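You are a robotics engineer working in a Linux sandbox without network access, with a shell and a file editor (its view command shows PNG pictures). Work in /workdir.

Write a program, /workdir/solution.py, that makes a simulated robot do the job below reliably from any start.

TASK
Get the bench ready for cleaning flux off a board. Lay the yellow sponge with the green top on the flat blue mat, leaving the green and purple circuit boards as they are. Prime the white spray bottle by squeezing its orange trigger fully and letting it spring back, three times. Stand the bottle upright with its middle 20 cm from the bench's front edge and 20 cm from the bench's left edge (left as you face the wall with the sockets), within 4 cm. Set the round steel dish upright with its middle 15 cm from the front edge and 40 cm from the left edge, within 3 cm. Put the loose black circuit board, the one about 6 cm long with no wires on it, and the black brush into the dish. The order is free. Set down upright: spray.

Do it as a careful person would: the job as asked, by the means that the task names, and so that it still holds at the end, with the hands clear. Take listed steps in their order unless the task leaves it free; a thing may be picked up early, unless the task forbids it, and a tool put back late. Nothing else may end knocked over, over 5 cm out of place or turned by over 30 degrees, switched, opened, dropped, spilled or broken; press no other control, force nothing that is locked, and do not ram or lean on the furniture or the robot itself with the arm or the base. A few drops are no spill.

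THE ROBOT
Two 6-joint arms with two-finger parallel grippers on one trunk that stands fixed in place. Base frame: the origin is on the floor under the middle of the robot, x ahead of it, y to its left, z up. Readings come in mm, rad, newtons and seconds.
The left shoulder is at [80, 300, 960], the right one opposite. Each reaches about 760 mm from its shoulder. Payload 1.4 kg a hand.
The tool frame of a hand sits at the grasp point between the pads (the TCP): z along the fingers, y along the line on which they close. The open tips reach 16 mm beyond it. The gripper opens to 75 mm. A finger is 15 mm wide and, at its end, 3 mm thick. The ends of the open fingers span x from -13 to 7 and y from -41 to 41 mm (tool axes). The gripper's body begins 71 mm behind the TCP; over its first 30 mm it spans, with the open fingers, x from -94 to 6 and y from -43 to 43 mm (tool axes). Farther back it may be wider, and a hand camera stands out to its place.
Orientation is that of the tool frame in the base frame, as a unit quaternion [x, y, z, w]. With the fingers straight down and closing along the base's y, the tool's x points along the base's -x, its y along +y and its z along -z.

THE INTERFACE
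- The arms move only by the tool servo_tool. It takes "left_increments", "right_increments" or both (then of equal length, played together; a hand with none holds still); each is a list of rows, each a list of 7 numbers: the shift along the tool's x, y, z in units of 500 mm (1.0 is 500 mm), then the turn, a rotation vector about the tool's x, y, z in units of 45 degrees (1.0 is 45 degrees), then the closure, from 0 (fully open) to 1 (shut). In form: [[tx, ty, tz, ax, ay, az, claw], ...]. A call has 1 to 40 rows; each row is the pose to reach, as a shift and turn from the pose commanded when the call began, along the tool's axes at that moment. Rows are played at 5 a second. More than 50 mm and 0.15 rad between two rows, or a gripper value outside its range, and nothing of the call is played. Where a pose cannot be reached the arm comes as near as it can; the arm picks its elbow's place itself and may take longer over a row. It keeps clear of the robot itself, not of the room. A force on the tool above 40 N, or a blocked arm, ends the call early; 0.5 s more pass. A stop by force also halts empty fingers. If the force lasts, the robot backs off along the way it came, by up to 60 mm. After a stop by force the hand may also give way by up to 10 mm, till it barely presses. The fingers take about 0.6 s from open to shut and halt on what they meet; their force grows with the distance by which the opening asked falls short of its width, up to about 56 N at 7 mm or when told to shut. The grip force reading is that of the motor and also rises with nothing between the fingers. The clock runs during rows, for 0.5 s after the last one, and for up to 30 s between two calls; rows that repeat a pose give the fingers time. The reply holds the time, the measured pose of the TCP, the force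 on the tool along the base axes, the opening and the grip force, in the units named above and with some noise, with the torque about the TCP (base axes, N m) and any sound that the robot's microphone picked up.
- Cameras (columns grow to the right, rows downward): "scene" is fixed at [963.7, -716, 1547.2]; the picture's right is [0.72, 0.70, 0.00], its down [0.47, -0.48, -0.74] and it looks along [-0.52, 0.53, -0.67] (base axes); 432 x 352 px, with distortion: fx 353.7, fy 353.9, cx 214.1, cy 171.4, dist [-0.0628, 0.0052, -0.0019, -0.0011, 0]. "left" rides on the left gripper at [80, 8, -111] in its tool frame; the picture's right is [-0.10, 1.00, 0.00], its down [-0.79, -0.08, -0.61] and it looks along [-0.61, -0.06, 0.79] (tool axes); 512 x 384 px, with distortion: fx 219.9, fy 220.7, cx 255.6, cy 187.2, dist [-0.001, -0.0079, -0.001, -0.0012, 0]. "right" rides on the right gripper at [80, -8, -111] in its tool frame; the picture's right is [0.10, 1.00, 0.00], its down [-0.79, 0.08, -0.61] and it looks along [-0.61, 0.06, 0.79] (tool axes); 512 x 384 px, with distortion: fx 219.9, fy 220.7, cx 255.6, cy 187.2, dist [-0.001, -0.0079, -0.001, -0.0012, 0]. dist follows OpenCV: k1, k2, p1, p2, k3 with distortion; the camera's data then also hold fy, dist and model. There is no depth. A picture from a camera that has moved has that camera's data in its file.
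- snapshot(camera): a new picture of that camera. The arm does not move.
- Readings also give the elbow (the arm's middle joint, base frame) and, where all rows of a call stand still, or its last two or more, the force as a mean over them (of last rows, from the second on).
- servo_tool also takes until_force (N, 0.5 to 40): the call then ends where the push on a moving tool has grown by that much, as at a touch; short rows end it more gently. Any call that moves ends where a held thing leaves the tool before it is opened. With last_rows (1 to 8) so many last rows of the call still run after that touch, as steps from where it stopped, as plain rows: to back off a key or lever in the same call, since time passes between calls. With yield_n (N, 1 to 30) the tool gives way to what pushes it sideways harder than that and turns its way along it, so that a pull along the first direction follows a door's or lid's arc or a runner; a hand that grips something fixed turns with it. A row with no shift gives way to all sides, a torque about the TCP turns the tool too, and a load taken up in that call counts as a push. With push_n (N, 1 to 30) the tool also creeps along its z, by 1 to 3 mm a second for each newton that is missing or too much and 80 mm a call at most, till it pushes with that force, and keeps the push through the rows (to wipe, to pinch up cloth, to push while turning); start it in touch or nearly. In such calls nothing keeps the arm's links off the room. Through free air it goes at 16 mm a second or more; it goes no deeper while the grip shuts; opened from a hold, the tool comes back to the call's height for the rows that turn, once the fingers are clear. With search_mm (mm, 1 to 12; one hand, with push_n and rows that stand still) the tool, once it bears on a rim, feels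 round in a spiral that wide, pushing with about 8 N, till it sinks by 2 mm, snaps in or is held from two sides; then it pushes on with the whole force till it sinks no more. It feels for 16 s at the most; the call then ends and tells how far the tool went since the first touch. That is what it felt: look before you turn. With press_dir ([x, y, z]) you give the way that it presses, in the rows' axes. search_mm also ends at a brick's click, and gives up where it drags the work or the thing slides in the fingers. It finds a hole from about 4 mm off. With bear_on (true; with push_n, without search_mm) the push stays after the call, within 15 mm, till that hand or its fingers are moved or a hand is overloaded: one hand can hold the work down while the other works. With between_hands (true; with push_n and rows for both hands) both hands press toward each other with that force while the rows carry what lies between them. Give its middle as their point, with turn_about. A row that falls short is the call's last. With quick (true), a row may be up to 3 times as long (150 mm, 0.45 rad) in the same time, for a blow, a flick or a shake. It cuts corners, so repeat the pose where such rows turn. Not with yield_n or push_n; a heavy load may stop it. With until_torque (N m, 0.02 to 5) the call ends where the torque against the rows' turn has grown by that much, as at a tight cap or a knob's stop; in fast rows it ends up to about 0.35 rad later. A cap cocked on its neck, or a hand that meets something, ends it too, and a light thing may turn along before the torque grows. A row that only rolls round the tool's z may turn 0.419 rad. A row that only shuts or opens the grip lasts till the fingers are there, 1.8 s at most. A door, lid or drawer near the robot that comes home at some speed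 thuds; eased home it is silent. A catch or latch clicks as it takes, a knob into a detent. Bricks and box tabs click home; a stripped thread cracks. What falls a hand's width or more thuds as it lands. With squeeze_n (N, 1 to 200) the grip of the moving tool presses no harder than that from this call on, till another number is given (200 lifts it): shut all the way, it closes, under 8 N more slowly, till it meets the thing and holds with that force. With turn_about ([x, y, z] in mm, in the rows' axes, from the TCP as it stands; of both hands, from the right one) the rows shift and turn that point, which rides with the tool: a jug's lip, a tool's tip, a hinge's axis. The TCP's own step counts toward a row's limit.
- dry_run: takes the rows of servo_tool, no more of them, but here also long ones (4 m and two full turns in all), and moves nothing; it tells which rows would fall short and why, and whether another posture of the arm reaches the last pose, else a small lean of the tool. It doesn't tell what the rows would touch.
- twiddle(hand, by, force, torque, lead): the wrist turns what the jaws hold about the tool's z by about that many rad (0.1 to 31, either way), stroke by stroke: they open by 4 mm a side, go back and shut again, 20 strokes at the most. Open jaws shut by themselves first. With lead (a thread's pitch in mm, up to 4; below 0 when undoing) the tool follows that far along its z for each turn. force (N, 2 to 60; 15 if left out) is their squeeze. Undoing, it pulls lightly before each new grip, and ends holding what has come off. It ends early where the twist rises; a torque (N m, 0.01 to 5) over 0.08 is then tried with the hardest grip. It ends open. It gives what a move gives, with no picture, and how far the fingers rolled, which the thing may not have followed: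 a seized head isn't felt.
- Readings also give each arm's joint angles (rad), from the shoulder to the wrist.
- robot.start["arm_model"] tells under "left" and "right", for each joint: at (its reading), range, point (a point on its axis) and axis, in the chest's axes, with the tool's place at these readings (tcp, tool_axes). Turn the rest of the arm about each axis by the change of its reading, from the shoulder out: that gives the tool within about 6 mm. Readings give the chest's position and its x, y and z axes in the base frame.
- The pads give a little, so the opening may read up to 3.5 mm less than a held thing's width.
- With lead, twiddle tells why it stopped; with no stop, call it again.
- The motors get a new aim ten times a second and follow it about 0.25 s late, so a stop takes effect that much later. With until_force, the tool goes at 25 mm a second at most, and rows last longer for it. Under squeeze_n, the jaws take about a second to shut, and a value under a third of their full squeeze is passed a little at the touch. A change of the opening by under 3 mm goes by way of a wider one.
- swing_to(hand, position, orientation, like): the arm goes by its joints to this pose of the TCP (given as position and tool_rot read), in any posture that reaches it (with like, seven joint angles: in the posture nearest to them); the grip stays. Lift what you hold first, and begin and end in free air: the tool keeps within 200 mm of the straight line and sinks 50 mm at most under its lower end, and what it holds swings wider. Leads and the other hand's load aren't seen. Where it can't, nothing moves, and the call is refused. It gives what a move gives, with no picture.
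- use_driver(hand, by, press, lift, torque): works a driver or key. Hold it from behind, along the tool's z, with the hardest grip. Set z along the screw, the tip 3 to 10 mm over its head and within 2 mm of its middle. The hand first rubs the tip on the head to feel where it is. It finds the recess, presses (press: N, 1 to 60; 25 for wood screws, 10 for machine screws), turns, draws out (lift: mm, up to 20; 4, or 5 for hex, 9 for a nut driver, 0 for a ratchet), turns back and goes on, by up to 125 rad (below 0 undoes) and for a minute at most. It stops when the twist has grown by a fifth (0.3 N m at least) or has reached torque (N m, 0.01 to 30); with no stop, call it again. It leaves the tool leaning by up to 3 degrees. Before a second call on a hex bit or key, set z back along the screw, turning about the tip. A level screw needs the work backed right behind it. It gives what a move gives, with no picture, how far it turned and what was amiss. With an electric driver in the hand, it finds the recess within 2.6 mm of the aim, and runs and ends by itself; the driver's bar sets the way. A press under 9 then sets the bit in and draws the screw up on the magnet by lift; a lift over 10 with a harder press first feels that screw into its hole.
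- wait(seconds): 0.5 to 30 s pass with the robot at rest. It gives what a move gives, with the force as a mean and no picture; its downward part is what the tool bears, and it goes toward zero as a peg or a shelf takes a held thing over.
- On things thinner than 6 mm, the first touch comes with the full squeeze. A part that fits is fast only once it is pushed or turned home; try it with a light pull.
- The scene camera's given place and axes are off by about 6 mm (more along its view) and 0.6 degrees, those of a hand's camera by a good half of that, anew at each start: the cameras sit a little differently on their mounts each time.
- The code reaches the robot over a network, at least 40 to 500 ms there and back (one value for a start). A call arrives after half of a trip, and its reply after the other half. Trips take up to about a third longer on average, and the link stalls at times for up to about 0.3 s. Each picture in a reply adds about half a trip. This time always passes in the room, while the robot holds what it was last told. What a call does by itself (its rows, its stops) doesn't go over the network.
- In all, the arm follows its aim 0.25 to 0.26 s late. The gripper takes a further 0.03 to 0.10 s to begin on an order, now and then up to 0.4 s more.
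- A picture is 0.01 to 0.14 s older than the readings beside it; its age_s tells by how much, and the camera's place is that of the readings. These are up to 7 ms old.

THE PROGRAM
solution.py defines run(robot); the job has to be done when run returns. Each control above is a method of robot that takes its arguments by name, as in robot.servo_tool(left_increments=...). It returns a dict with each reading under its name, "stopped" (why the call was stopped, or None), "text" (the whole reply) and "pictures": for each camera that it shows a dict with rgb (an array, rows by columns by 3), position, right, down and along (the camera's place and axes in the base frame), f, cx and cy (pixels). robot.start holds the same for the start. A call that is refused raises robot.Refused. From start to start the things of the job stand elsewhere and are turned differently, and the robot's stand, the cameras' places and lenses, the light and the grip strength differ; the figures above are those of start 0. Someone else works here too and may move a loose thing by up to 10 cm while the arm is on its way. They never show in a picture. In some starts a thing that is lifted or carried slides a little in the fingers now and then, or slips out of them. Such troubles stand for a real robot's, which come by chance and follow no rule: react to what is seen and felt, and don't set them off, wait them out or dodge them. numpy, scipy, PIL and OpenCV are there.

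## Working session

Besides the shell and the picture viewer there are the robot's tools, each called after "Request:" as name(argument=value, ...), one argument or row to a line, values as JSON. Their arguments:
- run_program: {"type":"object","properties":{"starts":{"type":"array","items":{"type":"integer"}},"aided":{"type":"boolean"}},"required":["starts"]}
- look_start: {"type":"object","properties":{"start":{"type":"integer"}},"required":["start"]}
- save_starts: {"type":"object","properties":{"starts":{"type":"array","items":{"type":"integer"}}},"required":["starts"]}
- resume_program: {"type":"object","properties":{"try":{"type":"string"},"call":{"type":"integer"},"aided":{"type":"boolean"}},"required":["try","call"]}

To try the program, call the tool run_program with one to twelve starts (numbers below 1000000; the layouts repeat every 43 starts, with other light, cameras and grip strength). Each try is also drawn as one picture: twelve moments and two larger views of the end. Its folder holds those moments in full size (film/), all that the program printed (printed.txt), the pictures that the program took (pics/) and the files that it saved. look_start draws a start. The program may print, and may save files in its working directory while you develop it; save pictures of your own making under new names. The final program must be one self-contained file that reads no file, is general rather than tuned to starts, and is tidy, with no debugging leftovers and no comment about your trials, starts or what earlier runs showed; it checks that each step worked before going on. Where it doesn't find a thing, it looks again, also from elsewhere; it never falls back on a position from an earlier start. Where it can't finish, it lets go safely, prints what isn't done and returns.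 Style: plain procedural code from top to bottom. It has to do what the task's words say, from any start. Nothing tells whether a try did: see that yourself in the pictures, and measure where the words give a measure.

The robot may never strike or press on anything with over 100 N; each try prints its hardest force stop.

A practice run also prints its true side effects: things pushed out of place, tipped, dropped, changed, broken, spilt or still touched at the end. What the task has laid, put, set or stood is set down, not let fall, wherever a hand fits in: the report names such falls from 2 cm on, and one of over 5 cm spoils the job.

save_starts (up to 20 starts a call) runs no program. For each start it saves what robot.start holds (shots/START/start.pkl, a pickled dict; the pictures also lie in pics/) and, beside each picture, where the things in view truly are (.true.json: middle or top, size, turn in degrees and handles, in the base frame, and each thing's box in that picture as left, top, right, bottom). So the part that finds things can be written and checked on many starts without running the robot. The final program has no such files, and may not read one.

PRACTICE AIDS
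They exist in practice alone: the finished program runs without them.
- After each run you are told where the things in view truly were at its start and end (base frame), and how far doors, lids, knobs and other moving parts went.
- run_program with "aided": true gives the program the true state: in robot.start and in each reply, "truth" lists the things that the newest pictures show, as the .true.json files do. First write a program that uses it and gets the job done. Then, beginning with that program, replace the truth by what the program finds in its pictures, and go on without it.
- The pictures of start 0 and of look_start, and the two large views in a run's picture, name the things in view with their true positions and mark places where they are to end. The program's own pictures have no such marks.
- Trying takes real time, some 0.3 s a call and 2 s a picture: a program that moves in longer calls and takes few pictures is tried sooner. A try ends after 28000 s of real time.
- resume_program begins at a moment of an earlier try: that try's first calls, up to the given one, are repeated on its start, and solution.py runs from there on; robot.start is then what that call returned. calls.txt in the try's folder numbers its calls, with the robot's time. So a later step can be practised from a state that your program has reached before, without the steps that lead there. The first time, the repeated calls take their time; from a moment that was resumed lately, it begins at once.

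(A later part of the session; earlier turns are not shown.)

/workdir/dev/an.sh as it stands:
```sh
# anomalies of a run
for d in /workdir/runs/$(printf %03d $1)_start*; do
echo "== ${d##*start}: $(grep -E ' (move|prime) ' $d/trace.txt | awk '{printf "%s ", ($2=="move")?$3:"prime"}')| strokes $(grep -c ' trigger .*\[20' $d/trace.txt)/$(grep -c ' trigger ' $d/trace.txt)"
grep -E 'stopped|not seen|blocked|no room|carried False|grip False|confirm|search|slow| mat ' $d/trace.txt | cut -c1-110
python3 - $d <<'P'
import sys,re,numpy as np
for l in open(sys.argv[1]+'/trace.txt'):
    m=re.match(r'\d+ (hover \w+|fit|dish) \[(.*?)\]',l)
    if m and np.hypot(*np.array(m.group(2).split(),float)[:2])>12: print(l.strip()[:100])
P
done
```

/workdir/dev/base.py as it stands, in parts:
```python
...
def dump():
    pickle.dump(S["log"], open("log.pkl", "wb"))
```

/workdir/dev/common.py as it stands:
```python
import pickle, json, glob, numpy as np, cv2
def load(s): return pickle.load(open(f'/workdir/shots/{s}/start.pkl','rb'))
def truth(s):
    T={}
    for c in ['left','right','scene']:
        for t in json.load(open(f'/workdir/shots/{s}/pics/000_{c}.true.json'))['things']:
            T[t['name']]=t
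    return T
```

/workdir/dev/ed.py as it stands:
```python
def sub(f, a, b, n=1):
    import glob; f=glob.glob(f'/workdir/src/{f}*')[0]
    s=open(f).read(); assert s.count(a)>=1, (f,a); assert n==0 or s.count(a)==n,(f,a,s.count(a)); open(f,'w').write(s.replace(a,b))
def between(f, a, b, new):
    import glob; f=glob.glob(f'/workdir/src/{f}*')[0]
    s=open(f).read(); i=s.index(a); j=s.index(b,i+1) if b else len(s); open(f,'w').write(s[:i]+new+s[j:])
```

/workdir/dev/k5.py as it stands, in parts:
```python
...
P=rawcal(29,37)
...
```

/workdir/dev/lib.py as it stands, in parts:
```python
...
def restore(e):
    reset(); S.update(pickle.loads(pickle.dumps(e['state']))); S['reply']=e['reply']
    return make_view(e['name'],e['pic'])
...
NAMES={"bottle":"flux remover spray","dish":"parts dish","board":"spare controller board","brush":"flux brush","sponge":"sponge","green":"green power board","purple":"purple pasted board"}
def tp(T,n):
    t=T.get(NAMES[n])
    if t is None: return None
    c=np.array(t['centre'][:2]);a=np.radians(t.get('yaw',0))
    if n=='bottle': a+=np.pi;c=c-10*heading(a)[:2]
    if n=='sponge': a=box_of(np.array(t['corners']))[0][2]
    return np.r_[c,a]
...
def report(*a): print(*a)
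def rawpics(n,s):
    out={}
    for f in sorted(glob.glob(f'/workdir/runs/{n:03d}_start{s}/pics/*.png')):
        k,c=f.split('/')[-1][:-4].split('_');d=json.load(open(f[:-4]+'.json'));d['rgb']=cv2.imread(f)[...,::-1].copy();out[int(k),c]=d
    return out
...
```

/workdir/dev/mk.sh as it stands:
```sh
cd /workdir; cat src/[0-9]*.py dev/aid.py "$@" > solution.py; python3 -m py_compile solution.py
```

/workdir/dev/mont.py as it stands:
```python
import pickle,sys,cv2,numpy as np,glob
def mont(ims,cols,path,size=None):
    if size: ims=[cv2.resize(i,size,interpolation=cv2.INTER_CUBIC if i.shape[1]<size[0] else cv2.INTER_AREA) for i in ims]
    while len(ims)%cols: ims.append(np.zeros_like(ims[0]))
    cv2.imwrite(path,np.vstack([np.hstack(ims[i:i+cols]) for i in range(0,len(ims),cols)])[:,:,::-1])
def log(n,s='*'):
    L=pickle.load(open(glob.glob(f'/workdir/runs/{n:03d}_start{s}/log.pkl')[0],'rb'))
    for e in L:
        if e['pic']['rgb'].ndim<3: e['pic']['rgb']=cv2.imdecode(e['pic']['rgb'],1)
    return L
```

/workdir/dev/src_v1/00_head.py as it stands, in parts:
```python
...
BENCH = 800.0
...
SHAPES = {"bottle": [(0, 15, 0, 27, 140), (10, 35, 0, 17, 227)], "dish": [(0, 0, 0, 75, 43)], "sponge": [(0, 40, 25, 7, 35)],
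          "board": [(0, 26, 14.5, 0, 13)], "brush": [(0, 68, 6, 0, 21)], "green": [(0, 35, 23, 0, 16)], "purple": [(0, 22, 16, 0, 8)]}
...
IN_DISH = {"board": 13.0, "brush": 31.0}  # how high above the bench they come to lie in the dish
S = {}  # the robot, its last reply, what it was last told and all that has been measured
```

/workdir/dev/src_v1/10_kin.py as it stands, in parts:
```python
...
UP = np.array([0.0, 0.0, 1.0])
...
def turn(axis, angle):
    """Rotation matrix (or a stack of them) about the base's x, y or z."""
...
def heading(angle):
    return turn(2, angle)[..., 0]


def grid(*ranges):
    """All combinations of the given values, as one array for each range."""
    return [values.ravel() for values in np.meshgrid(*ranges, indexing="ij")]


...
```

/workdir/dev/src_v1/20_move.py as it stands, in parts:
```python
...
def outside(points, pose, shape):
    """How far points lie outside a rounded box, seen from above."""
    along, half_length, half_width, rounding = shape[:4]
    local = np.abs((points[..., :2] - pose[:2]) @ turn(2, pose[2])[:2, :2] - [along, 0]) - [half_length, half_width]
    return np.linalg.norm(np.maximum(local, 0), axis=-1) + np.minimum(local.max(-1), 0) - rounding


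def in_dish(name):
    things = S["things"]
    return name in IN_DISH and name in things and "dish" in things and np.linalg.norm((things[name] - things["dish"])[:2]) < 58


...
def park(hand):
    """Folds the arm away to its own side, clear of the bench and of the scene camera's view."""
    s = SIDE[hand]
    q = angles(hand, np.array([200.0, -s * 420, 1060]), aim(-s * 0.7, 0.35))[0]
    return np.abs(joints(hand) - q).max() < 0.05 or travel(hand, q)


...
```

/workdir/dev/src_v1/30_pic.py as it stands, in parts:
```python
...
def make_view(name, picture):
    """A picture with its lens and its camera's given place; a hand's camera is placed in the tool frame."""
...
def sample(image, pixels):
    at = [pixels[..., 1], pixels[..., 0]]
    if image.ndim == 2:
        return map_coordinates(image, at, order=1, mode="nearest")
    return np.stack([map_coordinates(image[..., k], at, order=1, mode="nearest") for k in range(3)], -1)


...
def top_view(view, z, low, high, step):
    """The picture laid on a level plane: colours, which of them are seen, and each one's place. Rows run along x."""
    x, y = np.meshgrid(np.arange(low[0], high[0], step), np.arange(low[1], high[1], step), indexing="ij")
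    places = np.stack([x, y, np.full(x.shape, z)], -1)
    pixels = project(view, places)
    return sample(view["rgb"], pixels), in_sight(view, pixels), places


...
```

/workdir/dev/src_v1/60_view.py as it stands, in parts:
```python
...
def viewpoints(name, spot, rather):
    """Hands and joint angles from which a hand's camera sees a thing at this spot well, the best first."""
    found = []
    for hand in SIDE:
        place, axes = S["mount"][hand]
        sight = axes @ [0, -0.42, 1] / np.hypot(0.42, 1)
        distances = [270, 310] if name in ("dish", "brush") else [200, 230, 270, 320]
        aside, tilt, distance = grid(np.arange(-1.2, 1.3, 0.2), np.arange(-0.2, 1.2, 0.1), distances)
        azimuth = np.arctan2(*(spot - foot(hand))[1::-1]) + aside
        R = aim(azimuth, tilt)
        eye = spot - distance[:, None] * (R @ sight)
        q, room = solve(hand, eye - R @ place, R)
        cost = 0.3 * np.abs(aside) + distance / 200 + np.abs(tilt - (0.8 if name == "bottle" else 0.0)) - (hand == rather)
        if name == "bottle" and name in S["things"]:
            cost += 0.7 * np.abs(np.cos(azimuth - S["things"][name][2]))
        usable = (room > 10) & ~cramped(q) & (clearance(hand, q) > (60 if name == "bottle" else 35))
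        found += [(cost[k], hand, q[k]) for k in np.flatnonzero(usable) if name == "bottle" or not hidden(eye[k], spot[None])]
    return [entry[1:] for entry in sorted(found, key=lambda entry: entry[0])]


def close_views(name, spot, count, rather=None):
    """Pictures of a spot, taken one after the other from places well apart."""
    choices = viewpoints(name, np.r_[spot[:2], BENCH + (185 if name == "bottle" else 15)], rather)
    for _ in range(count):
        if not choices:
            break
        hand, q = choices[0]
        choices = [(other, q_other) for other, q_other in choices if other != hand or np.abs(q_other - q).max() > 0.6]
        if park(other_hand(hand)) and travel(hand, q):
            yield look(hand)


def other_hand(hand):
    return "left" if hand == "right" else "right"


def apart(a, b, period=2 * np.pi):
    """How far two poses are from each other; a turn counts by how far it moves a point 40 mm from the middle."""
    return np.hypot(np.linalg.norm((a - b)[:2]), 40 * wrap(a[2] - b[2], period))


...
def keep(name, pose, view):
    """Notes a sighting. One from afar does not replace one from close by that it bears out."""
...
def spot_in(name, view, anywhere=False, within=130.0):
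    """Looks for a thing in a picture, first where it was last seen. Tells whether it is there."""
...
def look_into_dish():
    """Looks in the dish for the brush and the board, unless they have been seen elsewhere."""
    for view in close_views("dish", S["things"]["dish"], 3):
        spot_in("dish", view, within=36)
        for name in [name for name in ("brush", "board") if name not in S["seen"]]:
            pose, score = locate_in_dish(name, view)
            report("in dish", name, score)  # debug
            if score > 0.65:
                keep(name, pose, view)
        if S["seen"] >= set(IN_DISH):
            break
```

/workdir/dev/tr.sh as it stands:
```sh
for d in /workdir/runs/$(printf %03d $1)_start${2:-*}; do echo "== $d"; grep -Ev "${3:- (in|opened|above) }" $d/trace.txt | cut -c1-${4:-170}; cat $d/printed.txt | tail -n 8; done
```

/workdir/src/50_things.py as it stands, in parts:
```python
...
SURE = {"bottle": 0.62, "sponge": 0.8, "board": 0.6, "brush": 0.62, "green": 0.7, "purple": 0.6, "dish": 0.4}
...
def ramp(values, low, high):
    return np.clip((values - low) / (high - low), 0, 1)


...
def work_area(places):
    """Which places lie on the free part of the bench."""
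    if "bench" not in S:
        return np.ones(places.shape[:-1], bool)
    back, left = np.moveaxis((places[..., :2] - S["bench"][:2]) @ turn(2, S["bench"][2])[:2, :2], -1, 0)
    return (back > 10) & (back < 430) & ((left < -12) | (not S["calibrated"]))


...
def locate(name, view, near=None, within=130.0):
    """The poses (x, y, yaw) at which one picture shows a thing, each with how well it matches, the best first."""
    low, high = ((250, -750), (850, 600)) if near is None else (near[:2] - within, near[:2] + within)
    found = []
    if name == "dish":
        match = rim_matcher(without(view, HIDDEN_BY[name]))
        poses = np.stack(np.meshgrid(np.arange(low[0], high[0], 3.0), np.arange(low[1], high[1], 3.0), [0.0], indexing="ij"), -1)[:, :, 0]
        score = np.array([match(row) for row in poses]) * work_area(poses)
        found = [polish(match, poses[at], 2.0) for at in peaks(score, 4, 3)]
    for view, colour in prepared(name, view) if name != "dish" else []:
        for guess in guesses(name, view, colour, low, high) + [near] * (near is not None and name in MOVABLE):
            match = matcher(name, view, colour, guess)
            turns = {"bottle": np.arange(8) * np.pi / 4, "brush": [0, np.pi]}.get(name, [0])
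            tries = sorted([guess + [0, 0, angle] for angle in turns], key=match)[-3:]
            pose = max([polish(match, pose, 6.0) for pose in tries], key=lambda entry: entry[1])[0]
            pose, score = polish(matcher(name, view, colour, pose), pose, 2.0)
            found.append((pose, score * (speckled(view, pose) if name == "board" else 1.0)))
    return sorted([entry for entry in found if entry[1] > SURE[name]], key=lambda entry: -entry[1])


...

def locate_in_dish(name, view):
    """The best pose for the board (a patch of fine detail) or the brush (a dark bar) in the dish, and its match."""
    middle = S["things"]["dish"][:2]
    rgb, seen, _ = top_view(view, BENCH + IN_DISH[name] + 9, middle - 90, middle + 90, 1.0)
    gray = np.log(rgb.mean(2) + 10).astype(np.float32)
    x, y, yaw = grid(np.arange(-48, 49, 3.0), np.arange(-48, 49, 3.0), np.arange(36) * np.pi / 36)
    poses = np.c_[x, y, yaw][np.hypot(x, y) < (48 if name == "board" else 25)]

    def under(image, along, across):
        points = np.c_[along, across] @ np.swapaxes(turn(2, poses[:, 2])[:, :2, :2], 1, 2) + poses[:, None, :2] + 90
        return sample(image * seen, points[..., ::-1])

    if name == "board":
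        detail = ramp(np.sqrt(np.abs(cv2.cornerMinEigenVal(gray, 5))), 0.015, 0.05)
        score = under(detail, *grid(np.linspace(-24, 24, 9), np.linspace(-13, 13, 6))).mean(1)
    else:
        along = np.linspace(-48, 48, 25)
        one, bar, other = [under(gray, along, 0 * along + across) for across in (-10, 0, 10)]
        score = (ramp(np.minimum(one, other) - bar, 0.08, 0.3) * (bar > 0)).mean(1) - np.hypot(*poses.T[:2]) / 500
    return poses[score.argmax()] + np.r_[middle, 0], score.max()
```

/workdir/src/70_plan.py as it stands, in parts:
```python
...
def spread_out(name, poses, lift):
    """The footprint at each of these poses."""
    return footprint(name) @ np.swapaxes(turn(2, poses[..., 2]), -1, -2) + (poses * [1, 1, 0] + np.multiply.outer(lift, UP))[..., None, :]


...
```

View /workdir/dev/a.png

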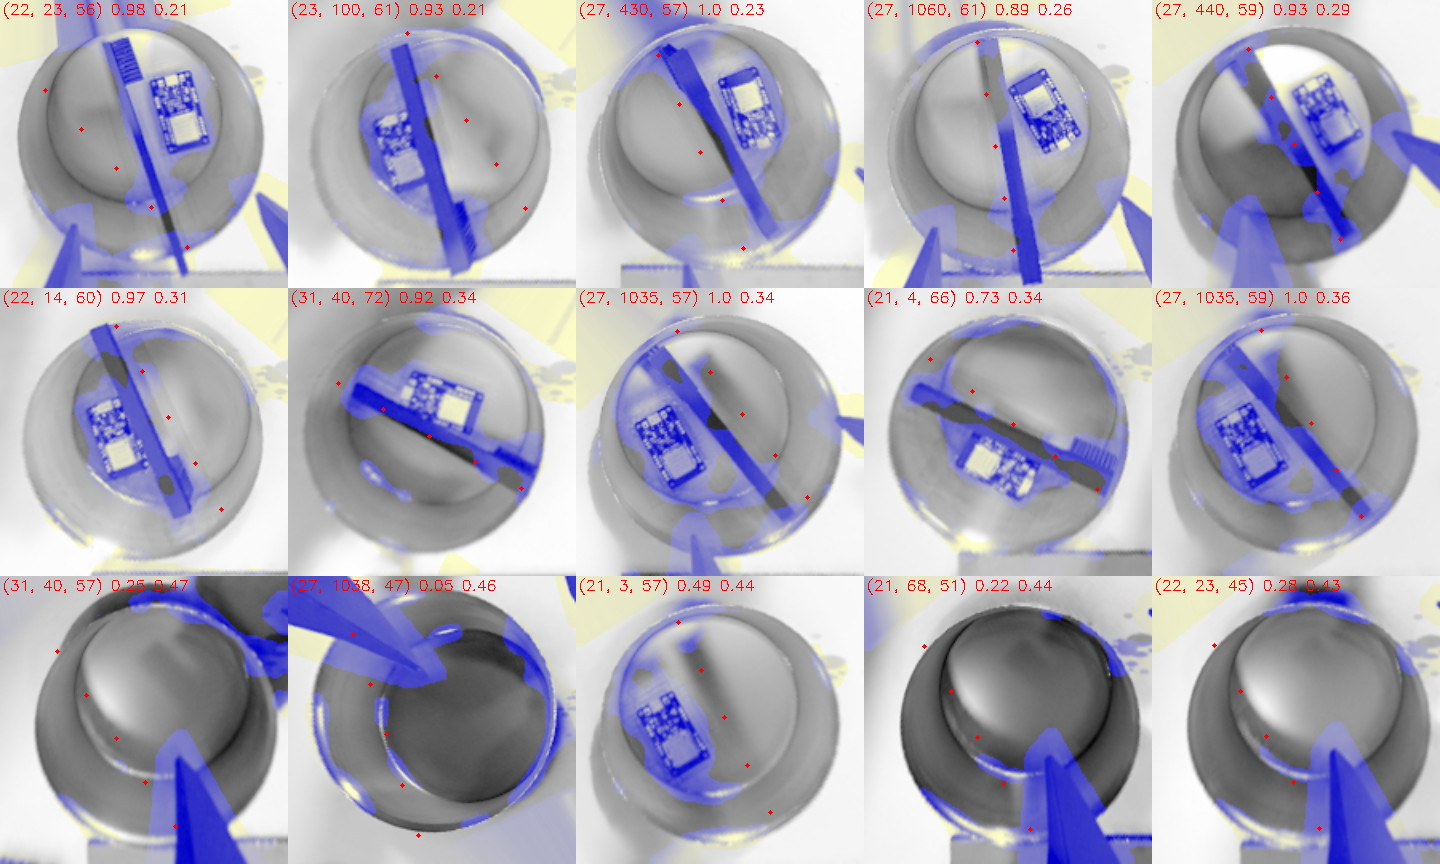

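```bash
cd /workdir/dev; cat > k10.py <<'E'
from lib import *
from multiprocessing import Pool
data=pickle.load(open('tops.pkl','rb'))
A=[(half,side,win,lev) for half in (48,60,66) for side in (7,9) for win in (1,9,15) for lev in ((0.08,0.3),(0.04,0.15),(0.02,0.1))]
def scores(d):
    rgb,seen=d[3],d[4]
    gray=cv2.GaussianBlur(np.log(rgb.mean(2)+10).astype(np.float32),(0,0),0.6)
    along,across=np.meshgrid(np.arange(-66,67,1.),np.arange(-36,37,1.))
    best=np.zeros(len(A))
    for yaw in np.arange(60)*np.pi/60:
        a,b=heading(yaw)[:2],heading(yaw+np.pi/2)[:2]
        px=(along[...,None]*a+across[...,None]*b+90)[...,::-1]
        g=sample(gray,px).astype(np.float32);f=sample(seen.astype(np.float32),px)>0.99
        C={}
        for win in (1,9,15):
            hi=cv2.dilate(g,np.ones((1,win)));lo=cv2.blur(g,(win,1))
            for side in (7,9):
                c=(np.minimum(np.roll(lo,side,0),np.roll(lo,-side,0))-hi)*f*np.roll(f,side,0)*np.roll(f,-side,0)
                C[win,side]=c[10:-10]
        for k,(half,side,win,lev) in enumerate(A):
            best[k]=max(best[k],ramp(C[win,side][:,66-half:67+half:2],*lev).mean(1).max())
    return best
if __name__=='__main__':
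    with Pool(2) as p: r=np.array(p.map(scores,data))
    pickle.dump(r,open('k10.pkl','wb'))
    t=np.array([d[1] for d in data])
    rows=[(np.sort(r[t,k])[:5].mean()-np.sort(r[~t,k])[-5:].mean(),a,np.sort(r[t,k])[:9].round(2),np.sort(r[~t,k])[-6:].round(2)) for k,a in enumerate(A)]
    for x in sorted(rows,key=lambda x:-x[0])[:12]: print(round(x[0],2),*x[1:])
E
time python3 k10.py
```

```text
0.21 (66, 9, 15, (0.04, 0.15)) [0.53 0.59 0.59 0.62 0.62 0.63 0.68 0.68 0.68] [0.34 0.36 0.36 0.36 0.41 0.42]
0.19 (66, 9, 15, (0.02, 0.1)) [0.56 0.63 0.64 0.65 0.66 0.67 0.71 0.72 0.72] [0.4  0.41 0.42 0.43 0.46 0.5 ]
0.19 (66, 9, 9, (0.04, 0.15)) [0.55 0.58 0.59 0.62 0.63 0.64 0.69 0.71 0.71] [0.36 0.38 0.39 0.4  0.43 0.44]
0.18 (66, 9, 9, (0.02, 0.1)) [0.59 0.63 0.64 0.65 0.67 0.69 0.72 0.73 0.75] [0.44 0.44 0.45 0.45 0.48 0.48]
0.18 (66, 9, 15, (0.08, 0.3)) [0.46 0.47 0.47 0.47 0.49 0.5  0.5  0.53 0.54] [0.28 0.29 0.29 0.3  0.3  0.3 ]
0.18 (66, 7, 15, (0.02, 0.1)) [0.52 0.52 0.52 0.53 0.54 0.54 0.54 0.54 0.57] [0.33 0.33 0.34 0.35 0.37 0.37]
0.17 (66, 9, 9, (0.08, 0.3)) [0.45 0.46 0.48 0.48 0.5  0.51 0.52 0.52 0.53] [0.29 0.29 0.29 0.31 0.31 0.33]
0.15 (66, 9, 1, (0.04, 0.15)) [0.59 0.6  0.62 0.64 0.67 0.7  0.71 0.73 0.74] [0.45 0.46 0.46 0.47 0.47 0.48]
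0.15 (66, 7, 9, (0.02, 0.1)) [0.52 0.53 0.53 0.53 0.55 0.56 0.57 0.59 0.6 ] [0.36 0.37 0.37 0.39 0.39 0.4 ]
0.15 (60, 9, 15, (0.04, 0.15)) [0.53 0.55 0.55 0.59 0.59 0.64 0.65 0.65 0.65] [0.38 0.38 0.4  0.4  0.45 0.46]
0.15 (66, 9, 1, (0.08, 0.3)) [0.46 0.47 0.49 0.52 0.52 0.54 0.55 0.55 0.56] [0.34 0.34 0.34 0.34 0.35 0.38]
0.14 (66, 9, 1, (0.02, 0.1)) [0.64 0.66 0.67 0.68 0.69 0.73 0.76 0.76 0.78] [0.51 0.52 0.52 0.52 0.52 0.54]
real	0m36.851s
user	1m11.456s
sys	0m0.483s
```

```bash
cd /workdir/dev; python3 - <<'E'
from ed import *
between('50','''def locate_in_dish(''',None,'''def locate_in_dish(name, view):
    """The pose at which the board (a patch of fine detail) or the brush (an evenly dark bar) shows in the dish; or None."""
    middle = S["things"]["dish"][:2]
    rgb, seen, _ = top_view(view, BENCH + IN_DISH[name] + 9, middle - 90, middle + 90, 1.0)
    gray = np.log(rgb.mean(2) + 10).astype(np.float32)

    def under(image, along, across):
        points = np.c_[along, across] @ np.swapaxes(turn(2, poses[:, 2])[:, :2, :2], 1, 2) + poses[:, None, :2] + 90
        return sample(image * seen, points[..., ::-1])

    if name == "board":
        x, y, yaw = grid(np.arange(-48, 49, 3.0), np.arange(-48, 49, 3.0), np.arange(36) * np.pi / 36)
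        poses = np.c_[x, y, yaw][np.hypot(x, y) < 48]
        detail = ramp(np.sqrt(np.abs(cv2.cornerMinEigenVal(gray, 5))), 0.015, 0.05)
        score, enough = under(detail, *grid(np.linspace(-24, 24, 9), np.linspace(-13, 13, 6))).mean(1), 0.65
    else:
        aside, yaw = grid(np.arange(-26.0, 27), np.arange(60) * np.pi / 60)
        poses, along = aside[:, None] * heading(yaw + np.pi / 2) + np.outer(yaw, UP), np.arange(-66.0, 67)
        one, bar, other = [under(cv2.GaussianBlur(gray, (0, 0), 0.6), along, 0 * along + across) for across in (-9, 0, 9)]
        darker = np.minimum(cv2.blur(one, (15, 1)), cv2.blur(other, (15, 1))) - cv2.dilate(bar, np.ones((1, 15)))
        score, enough = (ramp(darker, 0.04, 0.15) * (bar > 0)).mean(1), 0.5
    report("in dish", name, score.max())  # debug
    return poses[score.argmax()] + np.r_[middle, 0] if score.max() > enough else None


''')
sub('50','''    return sorted([entry for entry in found if entry[1] > SURE[name]], key=lambda entry: -entry[1])''','''    return sorted([(pose, score) for pose, score in found if score > SURE[name] and work_area(pose)], key=lambda entry: -entry[1])''')
sub('60','''    """Hands and joint angles from which a hand's camera sees a thing at this spot well, the best first."""''','''    """Hands, joint angles and camera places from which a thing at this spot is seen well, the best first."""''')
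sub('60','''        found += [(cost[k], hand, q[k]) for k''','''        found += [(cost[k], hand, q[k], eye[k]) for k''')
between('60','''        hand, q = choices[0]''','''        if park(other_hand(hand))''','''        hand, q, eye = choices[0]
        choices = [choice for choice in choices if np.linalg.norm(choice[2] - eye) > 90]
''')
between('60','''    for view in close_views("dish", S["things"]["dish"], 3):''','''        if S["seen"] >= set(IN_DISH):''','''    for view in close_views("dish", S["things"]["dish"], 4):
        spot_in("dish", view, within=36)
        for name in [name for name in ("brush", "board") if name not in S["seen"]]:
            pose = locate_in_dish(name, view)
            if pose is not None:
                keep(name, pose, view)
''')
E
cat k5.py; cat > k12.py <<'E'
from lib import *
import lib
S.update(pickle.load(open('s37.pkl','rb')));P=rawpics(29,37)
print(S['things'],S['bench'])
for k in sorted(P):
    if k[0]<240: continue
    v=make_view(k[1],P[k]);f=locate('brush',v)
    print(k,v['place'].round(),[(p.round(1).tolist(),round(float(s),2),round(float(outside(spread_out('brush',p,0.),S['things']['dish'],SHAPES['dish'][0]).min()))) for p,s in f[:2]],flush=True)
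E
time python3 k12.py
```

```text
from lib import *
P=rawcal(29,37)
S['seen']=set()
v=make_view('scene',P[216,'scene'])
for n in HIDDEN_BY: spot_in(n,v,True)
print(S['things'])
pickle.dump({k:S[k] for k in S if k!='robot'},open('s37.pkl','wb'))
S['things'].pop('brush');S['things'].pop('board',None)
for k in P:
    if 216<=k[0]<=304:
        v=make_view(k[1],P[k]);
        if k[1]!='scene': spot_in('dish',v,within=36)
        print(k,S['things']['dish'][:2],'in dish',[(locate_in_dish(n,v)[0].round(1),round(float(locate_in_dish(n,v)[1]),2)) for n in ('brush','board')],'bench',[(p.round(1),round(float(s),2)) for p,s in locate('brush',v)[:2]])
{'bottle': array([521.41, 163.1 ,   3.59]), 'purple': array([660.35, -27.11,   1.5 ]), 'green': array([670.16,  79.59,   1.7 ]), 'sponge': array([652.38, 146.56,   0.17]), 'dish': array([469.15, -38.08,   0.09]), 'brush': array([ 374.25, -375.3 ,    0.62])} [322.83 357.73   0.  ]
(241, 'scene') [ 956. -444. 1610.] [([420.4, -107.2, 3.0], 0.68, -6)]
(243, 'right') [ 371. -107. 1058.] [([469.4, -120.5, 6.0], 0.78, -1), ([470.4, -121.0, 6.1], 0.78, 0)]
(245, 'right') [ 351.  -41. 1059.] [([741.0, -484.5, 4.3], 0.85, 405), ([746.6, -457.3, 4.3], 0.8, 389)]
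(247, 'right') [ 426. -153. 1057.] [([700.2, 331.5, 3.5], 0.79, 307), ([398.1, -94.7, 2.8], 0.78, -2)]
(249, 'right') [ 285. -230.  974.] [([421.6, -168.2, 2.7], 0.75, 56), ([422.1, -168.5, 2.7], 0.75, 57)]
(255, 'scene') [ 956. -444. 1610.] [([419.6, -107.2, 3.0], 0.68, -6)]
(257, 'right') [ 271. -174. 1077.] [([434.5, -110.3, 2.9], 0.78, -3), ([431.9, -109.7, 2.9], 0.78, -3)]
(259, 'right') [ 374. -106. 1056.] [([484.7, -124.7, 2.9], 0.79, 0), ([751.4, 163.4, -1.1], 0.78, 260)]
(262, 'right') [ 516. -172.  971.] [([400.7, 334.8, 6.9], 0.92, 273), ([405.2, 337.2, 0.8], 0.9, 267)]
(269, 'scene') [ 956. -444. 1610.] [([420.7, -107.7, 3.0], 0.68, -6)]
(271, 'right') [ 261. -172. 1077.] [([418.7, -115.1, 3.0], 0.73, 3), ([419.7, -109.5, 3.0], 0.71, -2)]
(273, 'right') [ 372. -107. 1057.] [([471.7, -122.0, 2.8], 0.77, -2), ([481.8, -125.2, 2.9], 0.76, -1)]
(275, 'right') [306. -58. 934.] [([731.6, -692.0, 4.9], 0.85, 564), ([725.5, -759.6, 1.4], 0.84, 630)]
(281, 'scene') [ 956. -444. 1610.] [([419.0, -107.6, 3.0], 0.69, -6)]
(283, 'right') [ 271. -174. 1078.] [([432.3, -109.0, 3.0], 0.76, -5), ([432.4, -109.0, 3.0], 0.75, -5)]
(285, 'right') [ 373. -109. 1058.] [([746.6, 159.7, -1.1], 0.81, 257), ([376.4, 337.1, 2.4], 0.78, 253)]
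(290, 'left') [308. -37. 886.] [([723.5, 62.6, 4.1], 0.9, 142), ([694.2, 37.5, 1.2], 0.9, 123)]
(296, 'scene') [ 956. -444. 1610.] [([419.6, -107.2, 3.0], 0.69, -6)]
(298, 'right') [ 272. -174. 1077.] [([424.1, -117.1, -0.1], 0.78, 3), ([432.8, -109.8, 3.0], 0.76, -4)]
(300, 'right') [ 375. -107. 1056.] [([486.2, -125.9, 2.9], 0.78, 0), ([510.3, 187.3, 3.2], 0.78, 142)]
(302, 'right') [300. -54. 935.] [([724.2, -755.0, 1.6], 0.85, 622), ([739.0, 71.6, 1.4], 0.84, 183)]
(304, 'right') [315. -59. 910.] [([471.6, -117.0, 3.0], 0.85, -3), ([470.8, -117.9, 3.0], 0.85, -3)]
(310, 'scene') [ 956. -444. 1610.] [([420.7, -108.0, 3.0], 0.69, -5)]
(312, 'right') [ 276. -165. 1077.] [([432.0, -111.5, 2.8], 0.81, 1), ([430.6, -110.8, 2.8], 0.8, 0)]
(314, 'right') [ 372. -107. 1058.] [([483.5, -125.5, 2.9], 0.78, 0), ([375.9, 332.9, 2.3], 0.78, 248)]
(316, 'right') [331. -79. 973.] [([721.3, -757.2, 1.6], 0.87, 623), ([721.9, -748.8, 1.6], 0.86, 615)]
(321, 'scene') [ 956. -444. 1610.] [([420.0, -107.3, 3.0], 0.69, -6)]
(323, 'right') [ 277. -165. 1077.] [([432.2, -111.2, 2.8], 0.81, 0), ([432.1, -111.4, 2.8], 0.81, 1)]
(325, 'right') [ 372. -108. 1057.] [([742.9, 156.2, -0.9], 0.77, 255), ([469.0, -122.4, 6.0], 0.77, 0)]
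(329, 'left') [311. -12. 897.] [([719.1, -481.9, 3.9], 0.82, 416), ([433.6, -105.4, 2.7], 0.77, -5)]
(334, 'left') [327.  -1. 873.] [([743.8, -657.0, 5.1], 0.94, 536), ([442.7, -92.7, 2.9], 0.88, -21)]
(344, 'scene') [ 956. -444. 1610.] [([418.9, -107.6, 3.0], 0.65, -5)]
(346, 'right') [ 276. -166. 1077.] [([433.6, -111.2, 2.8], 0.82, 0), ([434.2, -111.3, 2.8], 0.82, 0)]
(348, 'right') [ 374. -109. 1055.] [([375.2, 341.4, 2.3], 0.75, 257), ([470.4, -122.1, 2.8], 0.73, -2)]
(350, 'right') [299. -19. 890.] [([728.5, 38.0, 4.5], 0.85, 164), ([728.6, 29.5, 1.6], 0.79, 180)]
(353, 'right') [315.  -7. 866.] [([441.7, -97.4, 2.8], 0.94, -16), ([441.7, -96.3, 2.8], 0.94, -17)]
(363, 'scene') [ 956. -444. 1610.] [([419.0, -107.8, 3.0], 0.65, -5)]
(365, 'right') [ 276. -167. 1077.] [([432.0, -110.7, 2.8], 0.79, 0), ([432.0, -110.9, 2.8], 0.79, 0)]
(367, 'right') [ 373. -109. 1056.] [([381.7, 332.9, 2.4], 0.79, 250), ([474.4, -124.2, 2.8], 0.76, 0)]
(369, 'right') [307. -36. 935.] [([752.8, 70.1, 1.6], 0.84, 209), ([409.2, -109.8, 6.1], 0.8, 1)]
(374, 'scene') [ 956. -444. 1610.] [([420.0, -107.6, 3.0], 0.66, -5)]
(376, 'right') [ 375. -103. 1057.] [([740.8, 156.2, -0.9], 0.76, 251), ([471.3, -123.0, 6.0], 0.73, 1)]
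(378, 'right') [ 332. -103.  972.] [([729.5, -586.9, 4.5], 0.82, 479), ([732.1, -585.6, 1.6], 0.79, 469)]
(380, 'right') [ 342. -109.  950.] [([726.2, -569.8, 1.7], 0.81, 451), ([725.5, -566.8, 1.7], 0.8, 448)]
(385, 'scene') [ 956. -444. 1610.] [([419.9, -107.5, 3.0], 0.66, -5)]
(387, 'right') [ 278. -166. 1076.] [([432.7, -111.7, 2.8], 0.79, 1), ([431.0, -111.0, 2.8], 0.79, 0)]
(389, 'right') [ 373. -109. 1057.] [([375.3, 334.0, 2.3], 0.79, 248), ([740.5, 156.8, -0.8], 0.77, 251)]
(393, 'left') [309. -19. 910.] [([445.4, -113.2, 2.6], 0.85, -5), ([725.9, -470.9, 4.0], 0.83, 408)]
(397, 'left') [309. -30. 886.] [([731.0, 54.6, 2.7], 0.84, 154), ([729.6, 68.7, 3.9], 0.83, 143)]
(408, 'scene') [ 956. -444. 1610.] [([419.7, -107.4, 3.0], 0.66, -5)]
(410, 'right') [ 276. -165. 1076.] [([431.5, -111.6, 2.8], 0.81, 1), ([430.9, -111.1, 2.8], 0.8, 1)]
(412, 'right') [ 371. -108. 1057.] [([750.6, 160.8, -1.1], 0.78, 260), ([465.7, -120.3, 6.0], 0.75, -1)]
(415, 'right') [ 501. -190.  974.] [([565.0, 184.3, 4.8], 0.82, 109), ([391.6, -110.1, 6.1], 0.76, 7)]
(420, 'scene') [ 956. -444. 1610.] [([419.7, -107.4, 3.0], 0.65, -6)]
(422, 'right') [ 276. -166. 1078.] [([427.8, -110.1, 2.9], 0.78, 0), ([428.6, -111.2, 2.8], 0.78, 1)]
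(424, 'right') [ 371. -109. 1058.] [([472.1, -123.4, 2.8], 0.77, -1), ([741.6, 154.7, -0.9], 0.76, 252)]
(426, 'right') [318.   8. 891.] [([732.7, -738.2, 1.1], 0.89, 624), ([722.3, -55.8, 5.4], 0.85, 131)]
(428, 'right') [348.  28. 867.] [([397.9, -83.0, 2.8], 0.89, -14), ([398.2, -85.9, 2.7], 0.86, -9)]
(437, 'scene') [ 956. -444. 1610.] [([418.7, -108.0, 3.0], 0.63, -6)]
(439, 'right') [ 274. -168. 1077.] [([432.5, -111.1, 2.8], 0.81, 0), ([433.4, -111.5, 2.8], 0.81, 0)]
(441, 'right') [ 372. -108. 1058.] [([741.0, 157.3, -0.9], 0.78, 254), ([480.5, -125.2, 2.9], 0.75, 1)]
(445, 'left') [310. -11. 897.] [([727.3, -430.4, 3.8], 0.85, 388), ([719.5, -495.5, 4.0], 0.8, 423)]
(449, 'left') [319.  -5. 873.] [([439.9, -104.4, 2.6], 0.9, -9), ([439.8, -104.2, 2.6], 0.9, -9)]
(460, 'scene') [ 956. -444. 1610.] []
(462, 'right') [ 277. -165. 1077.] [([430.7, -111.5, 2.8], 0.78, 1), ([430.6, -111.1, 2.8], 0.78, 1)]
(464, 'right') [ 372. -108. 1058.] [([377.4, 331.4, 2.3], 0.78, 246), ([746.1, 162.5, -1.1], 0.78, 255)]
real	6m53.078s
user	6m44.391s
sys	0m7.956s
```

```bash
cd /workdir/dev; cat > k13.py <<'E'
# labelled candidates for brush and board
from lib import *
import lib,re
from multiprocessing import Pool
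def one(d):
    n,s=map(int,re.findall(r'\d+',d.split('/')[-1]));out=[];T={};L=log(n,s);nsc=0
    for i,e in enumerate(L):
        T.update({t['name']:t for t in e['truth'] or []})
        tag=e['tag'] or ''
        if tag=='review': nsc+=1
        if not (tag in('inside','final') or (tag=='review' and nsc in(2,5)) or (tag.startswith('hover') and tag.split()[-1] in('brush','board'))): continue
        v=restore(e)
        for name in ('brush','board'):
            if NAMES[name] not in T: continue
            t=tp(T,name)
            if in_dish(name): S['things'].pop(name)
            f=locate(name,v)
            kept=[]
            for p,sc in f:
                if any(apart(p,q,np.pi)<4 for q in kept): continue
                kept.append(p);out.append((name,n,s,i,tag,p,sc,np.linalg.norm((p-t)[:2])<16))
    return out
if __name__=='__main__':
    ds=[d for d in sorted(glob.glob('/workdir/runs/0[23]*')) if os.path.exists(d+'/log.pkl') and 22<=int(d.split('/')[-1][:3])<=31]
    with Pool(2) as p: R=sum(p.map(one,ds,1),[])
    pickle.dump(R,open('k13.pkl','wb'));print('done',len(R))
E
nohup python3 k13.py > k13.txt 2>&1 &
cd /workdir; sh dev/mk.sh
```

```text
(no output)
```

Request:
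run_program(
  starts=[30,73,40,37],
  aided=true,
)

```text
start 30: the program ran to its end; ended at 601 s after 233 calls; force stops 0; side effects: none; picture: runs/032_start30/film.png
truly, at the start (base frame, mm): sponge middle [573.0, 195.0, 816.0]; blue heat-proof board middle [725.0, 80.0, 802.0], turned -90.0 degrees; flux remover spray middle [461.0, 361.0, 912.0], turned 159.0 degrees; flux remover spray trigger middle [489.0, 350.0, 980.0], turned to -0.0 degrees (shut 0.0, open 20.0); bench left corner top [550.0, 170.0, 800.0], turned -90.0 degrees; parts dish middle [474.0, -152.0, 821.0], turned -87.0 degrees; spare controller board middle [631.0, -132.0, 806.0], turned 137.0 degrees; flux brush middle [611.0, -369.0, 805.0], turned -86.0 degrees; black shrink sleeve middle [795.0, -220.0, 802.0], turned 10.0 degrees; red shrink sleeve middle [820.0, -180.0, 802.0], turned -25.0 degrees
truly, at the end (base frame, mm): sponge middle [681.0, 185.0, 820.0]; blue heat-proof board middle [725.0, 80.0, 802.0], turned -90.0 degrees; flux remover spray middle [576.0, 207.0, 912.0], turned 114.0 degrees; flux remover spray trigger middle [589.0, 179.0, 980.0], turned to -0.0 degrees (shut 0.0, open 20.0); bench left corner top [550.0, 170.0, 800.0], turned -90.0 degrees; parts dish middle [537.0, 10.0, 821.0], turned -80.0 degrees; spare controller board middle [538.0, -18.0, 820.0], turned -178.0 degrees; flux brush middle [537.0, 10.0, 838.0], turned 9.0 degrees
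truly, parts that move: flux remover spray trigger turns from 0 (shut) to 20 (open) degrees: -0 at the start, -0 to 20 on the way, -0 at the end; station heat dial turns from -80 (shut) to 80 (open) degrees: -80 at the start, -80 to -80 on the way, -80 at the end
All done.

start 73: the program ran to its end; ended at 509 s after 231 calls; force stops 0; side effects: none; picture: runs/032_start73/film.png
truly, at the start (base frame, mm): sponge middle [573.0, 195.0, 816.0]; blue heat-proof board middle [725.0, 80.0, 802.0], turned -90.0 degrees; flux remover spray middle [461.0, 361.0, 912.0], turned 159.0 degrees; flux remover spray trigger middle [489.0, 350.0, 980.0], turned to -0.0 degrees (shut 0.0, open 20.0); bench left corner top [550.0, 170.0, 800.0], turned -90.0 degrees; parts dish middle [474.0, -152.0, 821.0], turned -87.0 degrees; spare controller board middle [631.0, -132.0, 806.0], turned 137.0 degrees; flux brush middle [611.0, -369.0, 805.0], turned -86.0 degrees; black shrink sleeve middle [795.0, -220.0, 802.0], turned 10.0 degrees; red shrink sleeve middle [820.0, -180.0, 802.0], turned -25.0 degrees
truly, at the end (base frame, mm): sponge middle [681.0, 185.0, 820.0]; blue heat-proof board middle [725.0, 80.0, 802.0], turned -90.0 degrees; flux remover spray middle [574.0, 208.0, 912.0], turned 110.0 degrees; flux remover spray trigger middle [584.0, 179.0, 980.0], turned to -0.0 degrees (shut 0.0, open 20.0); bench left corner top [550.0, 170.0, 800.0], turned -90.0 degrees; parts dish middle [537.0, 9.0, 821.0], turned -81.0 degrees; spare controller board middle [539.0, -17.0, 820.0], turned -180.0 degrees; flux brush middle [537.0, 8.0, 838.0], turned -10.0 degrees
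truly, parts that move: flux remover spray trigger turns from 0 (shut) to 20 (open) degrees: -0 at the start, -0 to 20 on the way, -0 at the end; station heat dial turns from -80 (shut) to 80 (open) degrees: -80 at the start, -80 to -80 on the way, -80 at the end
All done.

start 40: the program ran to its end; ended at 630 s after 257 calls; force stops 0; side effects: none; picture: runs/032_start40/film.png
truly, at the start (base frame, mm): sponge middle [370.0, 205.0, 816.0]; blue heat-proof board middle [675.0, 130.0, 802.0], turned -90.0 degrees; flux remover spray middle [525.0, 297.0, 912.0], turned -119.0 degrees; flux remover spray trigger middle [540.0, 324.0, 980.0], turned to -0.0 degrees (shut 0.0, open 20.0); bench left corner top [500.0, 220.0, 800.0], turned -90.0 degrees; parts dish middle [430.0, -136.0, 821.0], turned -167.0 degrees; spare controller board middle [636.0, -47.0, 806.0], turned -99.0 degrees; flux brush middle [408.0, -307.0, 805.0], turned -25.0 degrees; black shrink sleeve middle [745.0, -170.0, 802.0], turned 10.0 degrees; red shrink sleeve middle [770.0, -130.0, 802.0], turned -25.0 degrees
truly, at the end (base frame, mm): sponge middle [650.0, 238.0, 820.0]; blue heat-proof board middle [675.0, 130.0, 802.0], turned -90.0 degrees; flux remover spray middle [533.0, 251.0, 912.0], turned -129.0 degrees; flux remover spray trigger middle [552.0, 275.0, 980.0], turned to -0.0 degrees (shut 0.0, open 20.0); bench left corner top [500.0, 220.0, 800.0], turned -90.0 degrees; parts dish middle [482.0, 58.0, 821.0], turned -162.0 degrees; spare controller board middle [470.0, 95.0, 820.0], turned 19.0 degrees; flux brush middle [483.0, 60.0, 838.0], turned 10.0 degrees
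truly, parts that move: flux remover spray trigger turns from 0 (shut) to 20 (open) degrees: -0 at the start, -0 to 20 on the way, -0 at the end; station heat dial turns from -80 (shut) to 80 (open) degrees: -80 at the start, -80 to -80 on the way, -80 at the end; station power key slides from 0 (shut) to 2 (open) mm: -0 at the start, -0 to -0 on the way, -0 at the end
All done.

start 37: the program ran to its end; ended at 518 s after 238 calls; force stops 0; side effects: none; picture: runs/032_start37/film.png
truly, at the start (base frame, mm): sponge middle [444.0, 88.0, 816.0]; blue heat-proof board middle [675.0, 30.0, 802.0], turned -90.0 degrees; flux remover spray middle [431.0, 309.0, 912.0], turned -9.0 degrees; flux remover spray trigger middle [400.0, 314.0, 980.0], turned to -0.0 degrees (shut 0.0, open 20.0); bench left corner top [500.0, 120.0, 800.0], turned -90.0 degrees; parts dish middle [411.0, -125.0, 821.0], turned -46.0 degrees; spare controller board middle [569.0, -236.0, 806.0], turned 170.0 degrees; flux brush middle [381.0, -381.0, 805.0], turned 36.0 degrees; black shrink sleeve middle [745.0, -270.0, 802.0], turned 10.0 degrees; purple pasted board middle [665.0, -35.0, 806.0], turned -98.0 degrees; red shrink sleeve middle [770.0, -230.0, 802.0], turned -25.0 degrees
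truly, at the end (base frame, mm): sponge middle [657.0, 138.0, 820.0]; blue heat-proof board middle [675.0, 30.0, 802.0], turned -90.0 degrees; flux remover spray middle [512.0, 146.0, 912.0], turned 9.0 degrees; flux remover spray trigger middle [481.0, 142.0, 980.0], turned to -0.0 degrees (shut 0.0, open 20.0); bench left corner top [500.0, 120.0, 800.0], turned -90.0 degrees; parts dish middle [483.0, -42.0, 821.0], turned -43.0 degrees; spare controller board middle [468.0, -14.0, 820.0], turned -150.0 degrees; flux brush middle [483.0, -41.0, 838.0], turned 30.0 degrees
truly, parts that move: flux remover spray trigger turns from 0 (shut) to 20 (open) degrees: -0 at the start, -0 to 20 on the way, -0 at the end; station power key slides from 0 (shut) to 2 (open) mm: -0 at the start, -0 to -0 on the way, -0 at the end; station heat dial turns from -80 (shut) to 80 (open) degrees: -80 at the start, -80 to -80 on the way, -80 at the end
All done.
```

```bash
cd /workdir; sh dev/an.sh 32; grep -h 'in dish' runs/032*/trace.txt | tr '\n' ';'; sh dev/tr.sh 32 30 'xxxx' 130 | head -32; cat dev/k13.txt
```

```text
== 30: sponge bottle prime dish board brush | strokes 3/3
== 37: sponge bottle prime dish dish board brush | strokes 3/3
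307 hover dish [ 23.8 -64.4   0. ]
== 40: sponge bottle prime dish board board board brush | strokes 3/3
412 blocked [ 1.6  0.8 14.8]
466 confirm board
== 73: sponge bottle prime dish board brush | strokes 3/3
501 in dish board 0.9044273;590 in dish brush 0.9243486;590 in dish board 0.85993344;440 in dish board 0.93681717;496 in dish brush 0.47636762;496 in dish board 0.9386998;511 in dish brush 0.81617826;548 in dish board 0.90246063;622 in dish brush 0.9077614;622 in dish board 0.90150404;422 in dish board 0.9097256;501 in dish brush 0.9706731;501 in dish board 0.8748475;== /workdir/runs/032_start30
9 check bottle [-25.  26.] z912 t0 | dish [-16.   7.] z821 t0 | board [-13.   6.] z806 t0 | brush [-14.   3.] z805 t7 | sponge [-2
118 calibration left 508 0.31 1.13
118 calibration right 407 0.22 0.68
118 check bottle [1. 3.] z912 t0 | dish [-4.  3.] z821 t0 | board [-1.  0.] z806 t0 | brush [-5.  2.] z805 t7 | sponge [-2.  5.] z
118 move sponge left [570.8 199.9   1.6] [679.9 189.7   0.5] 11.70 0.61 64 29.00
148 hover sponge [-1.7 -0.3 -0. ]
156 hover sponge [-0.1 -0.5 -0. ]
166 grip True 54.50 3.30 [-0.7 -0.  -1.9]
168   lifted [-1.2  0.1 -4. ] [-0.7  0.1 -1.3]
170   seg [1.1 0.  2.1] 54.50 [611. 193. 855.] sponge [620. 189. 838.] yNone tNone
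173   seg [-0.9  0.5 -2.2] 54.50 [652. 192. 851.] sponge [661. 185. 834.] yNone tNone
175   seg [-0.8  1.1 -4. ] 54.50 [675. 191. 858.] sponge [682. 184. 840.] yNone tNone
179 carried True 54.50 [ 1.6  0.1 13.9]
182 above [0.3 0.4 4.1] [10.  -1.7 -0.6]
187 settled [-1.4  0.1 -2.8] [ 0.6 -0.3  1.2]
189 down [ 1.7 -0.2 -0.5] [ 6.5 -2.   2.4]
191 opened [ 1.7 -0.2  2.1] [-8.6  1.8 -0.1]
206 check bottle [2. 3.] z912 t0 | dish [-4.  3.] z821 t0 | board [-1.  0.] z806 t0 | brush [-5.  2.] z805 t7 | sponge [-2.  2.] z
206 move bottle left [453.3 367.8   5.8] [569.2 217.1   5.2] 1.49 1.00 22 33.00
226 fit [-0.9 -1.7  0. ] 0.81571937
231 fit [ 0.4 -0.4 -0. ] 0.86229897
239 grip True 23.70 50.80 [ 0.5 -0.  -1.8]
242   borne [ 1.2 -0.6 -0.1] [-5.  -1.  -5.9]
244   lifted [ 1.3 -0.2  0.3] [-0.3  0.5 -7.8]
247   seg [ 1.6  0.7 -0.4] 23.70 [ 502.  303. 1041.] bottle [511. 300. 946.] y143.0 t0
249   seg [ 0.7  0.8 -1.1] 23.70 [ 551.  241. 1040.] bottle [559. 236. 946.] y126.0 t0
251   seg [2.3 1.  1.1] 23.70 [ 571.  218. 1042.] bottle [579. 213. 947.] y120.0 t1
251 carried True 23.70 [2.3 1.  1.1]
255 above [ 1.7 -0.1 -3.4] [ 6.   0.7 -2.9]
256 settled [ 0.2 -0.9 -0.3] [ 2.4  1.3 -5.9]
259 down [-0.2 -0.8  2.3] [ 7.7  1.1 -3.3]
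```

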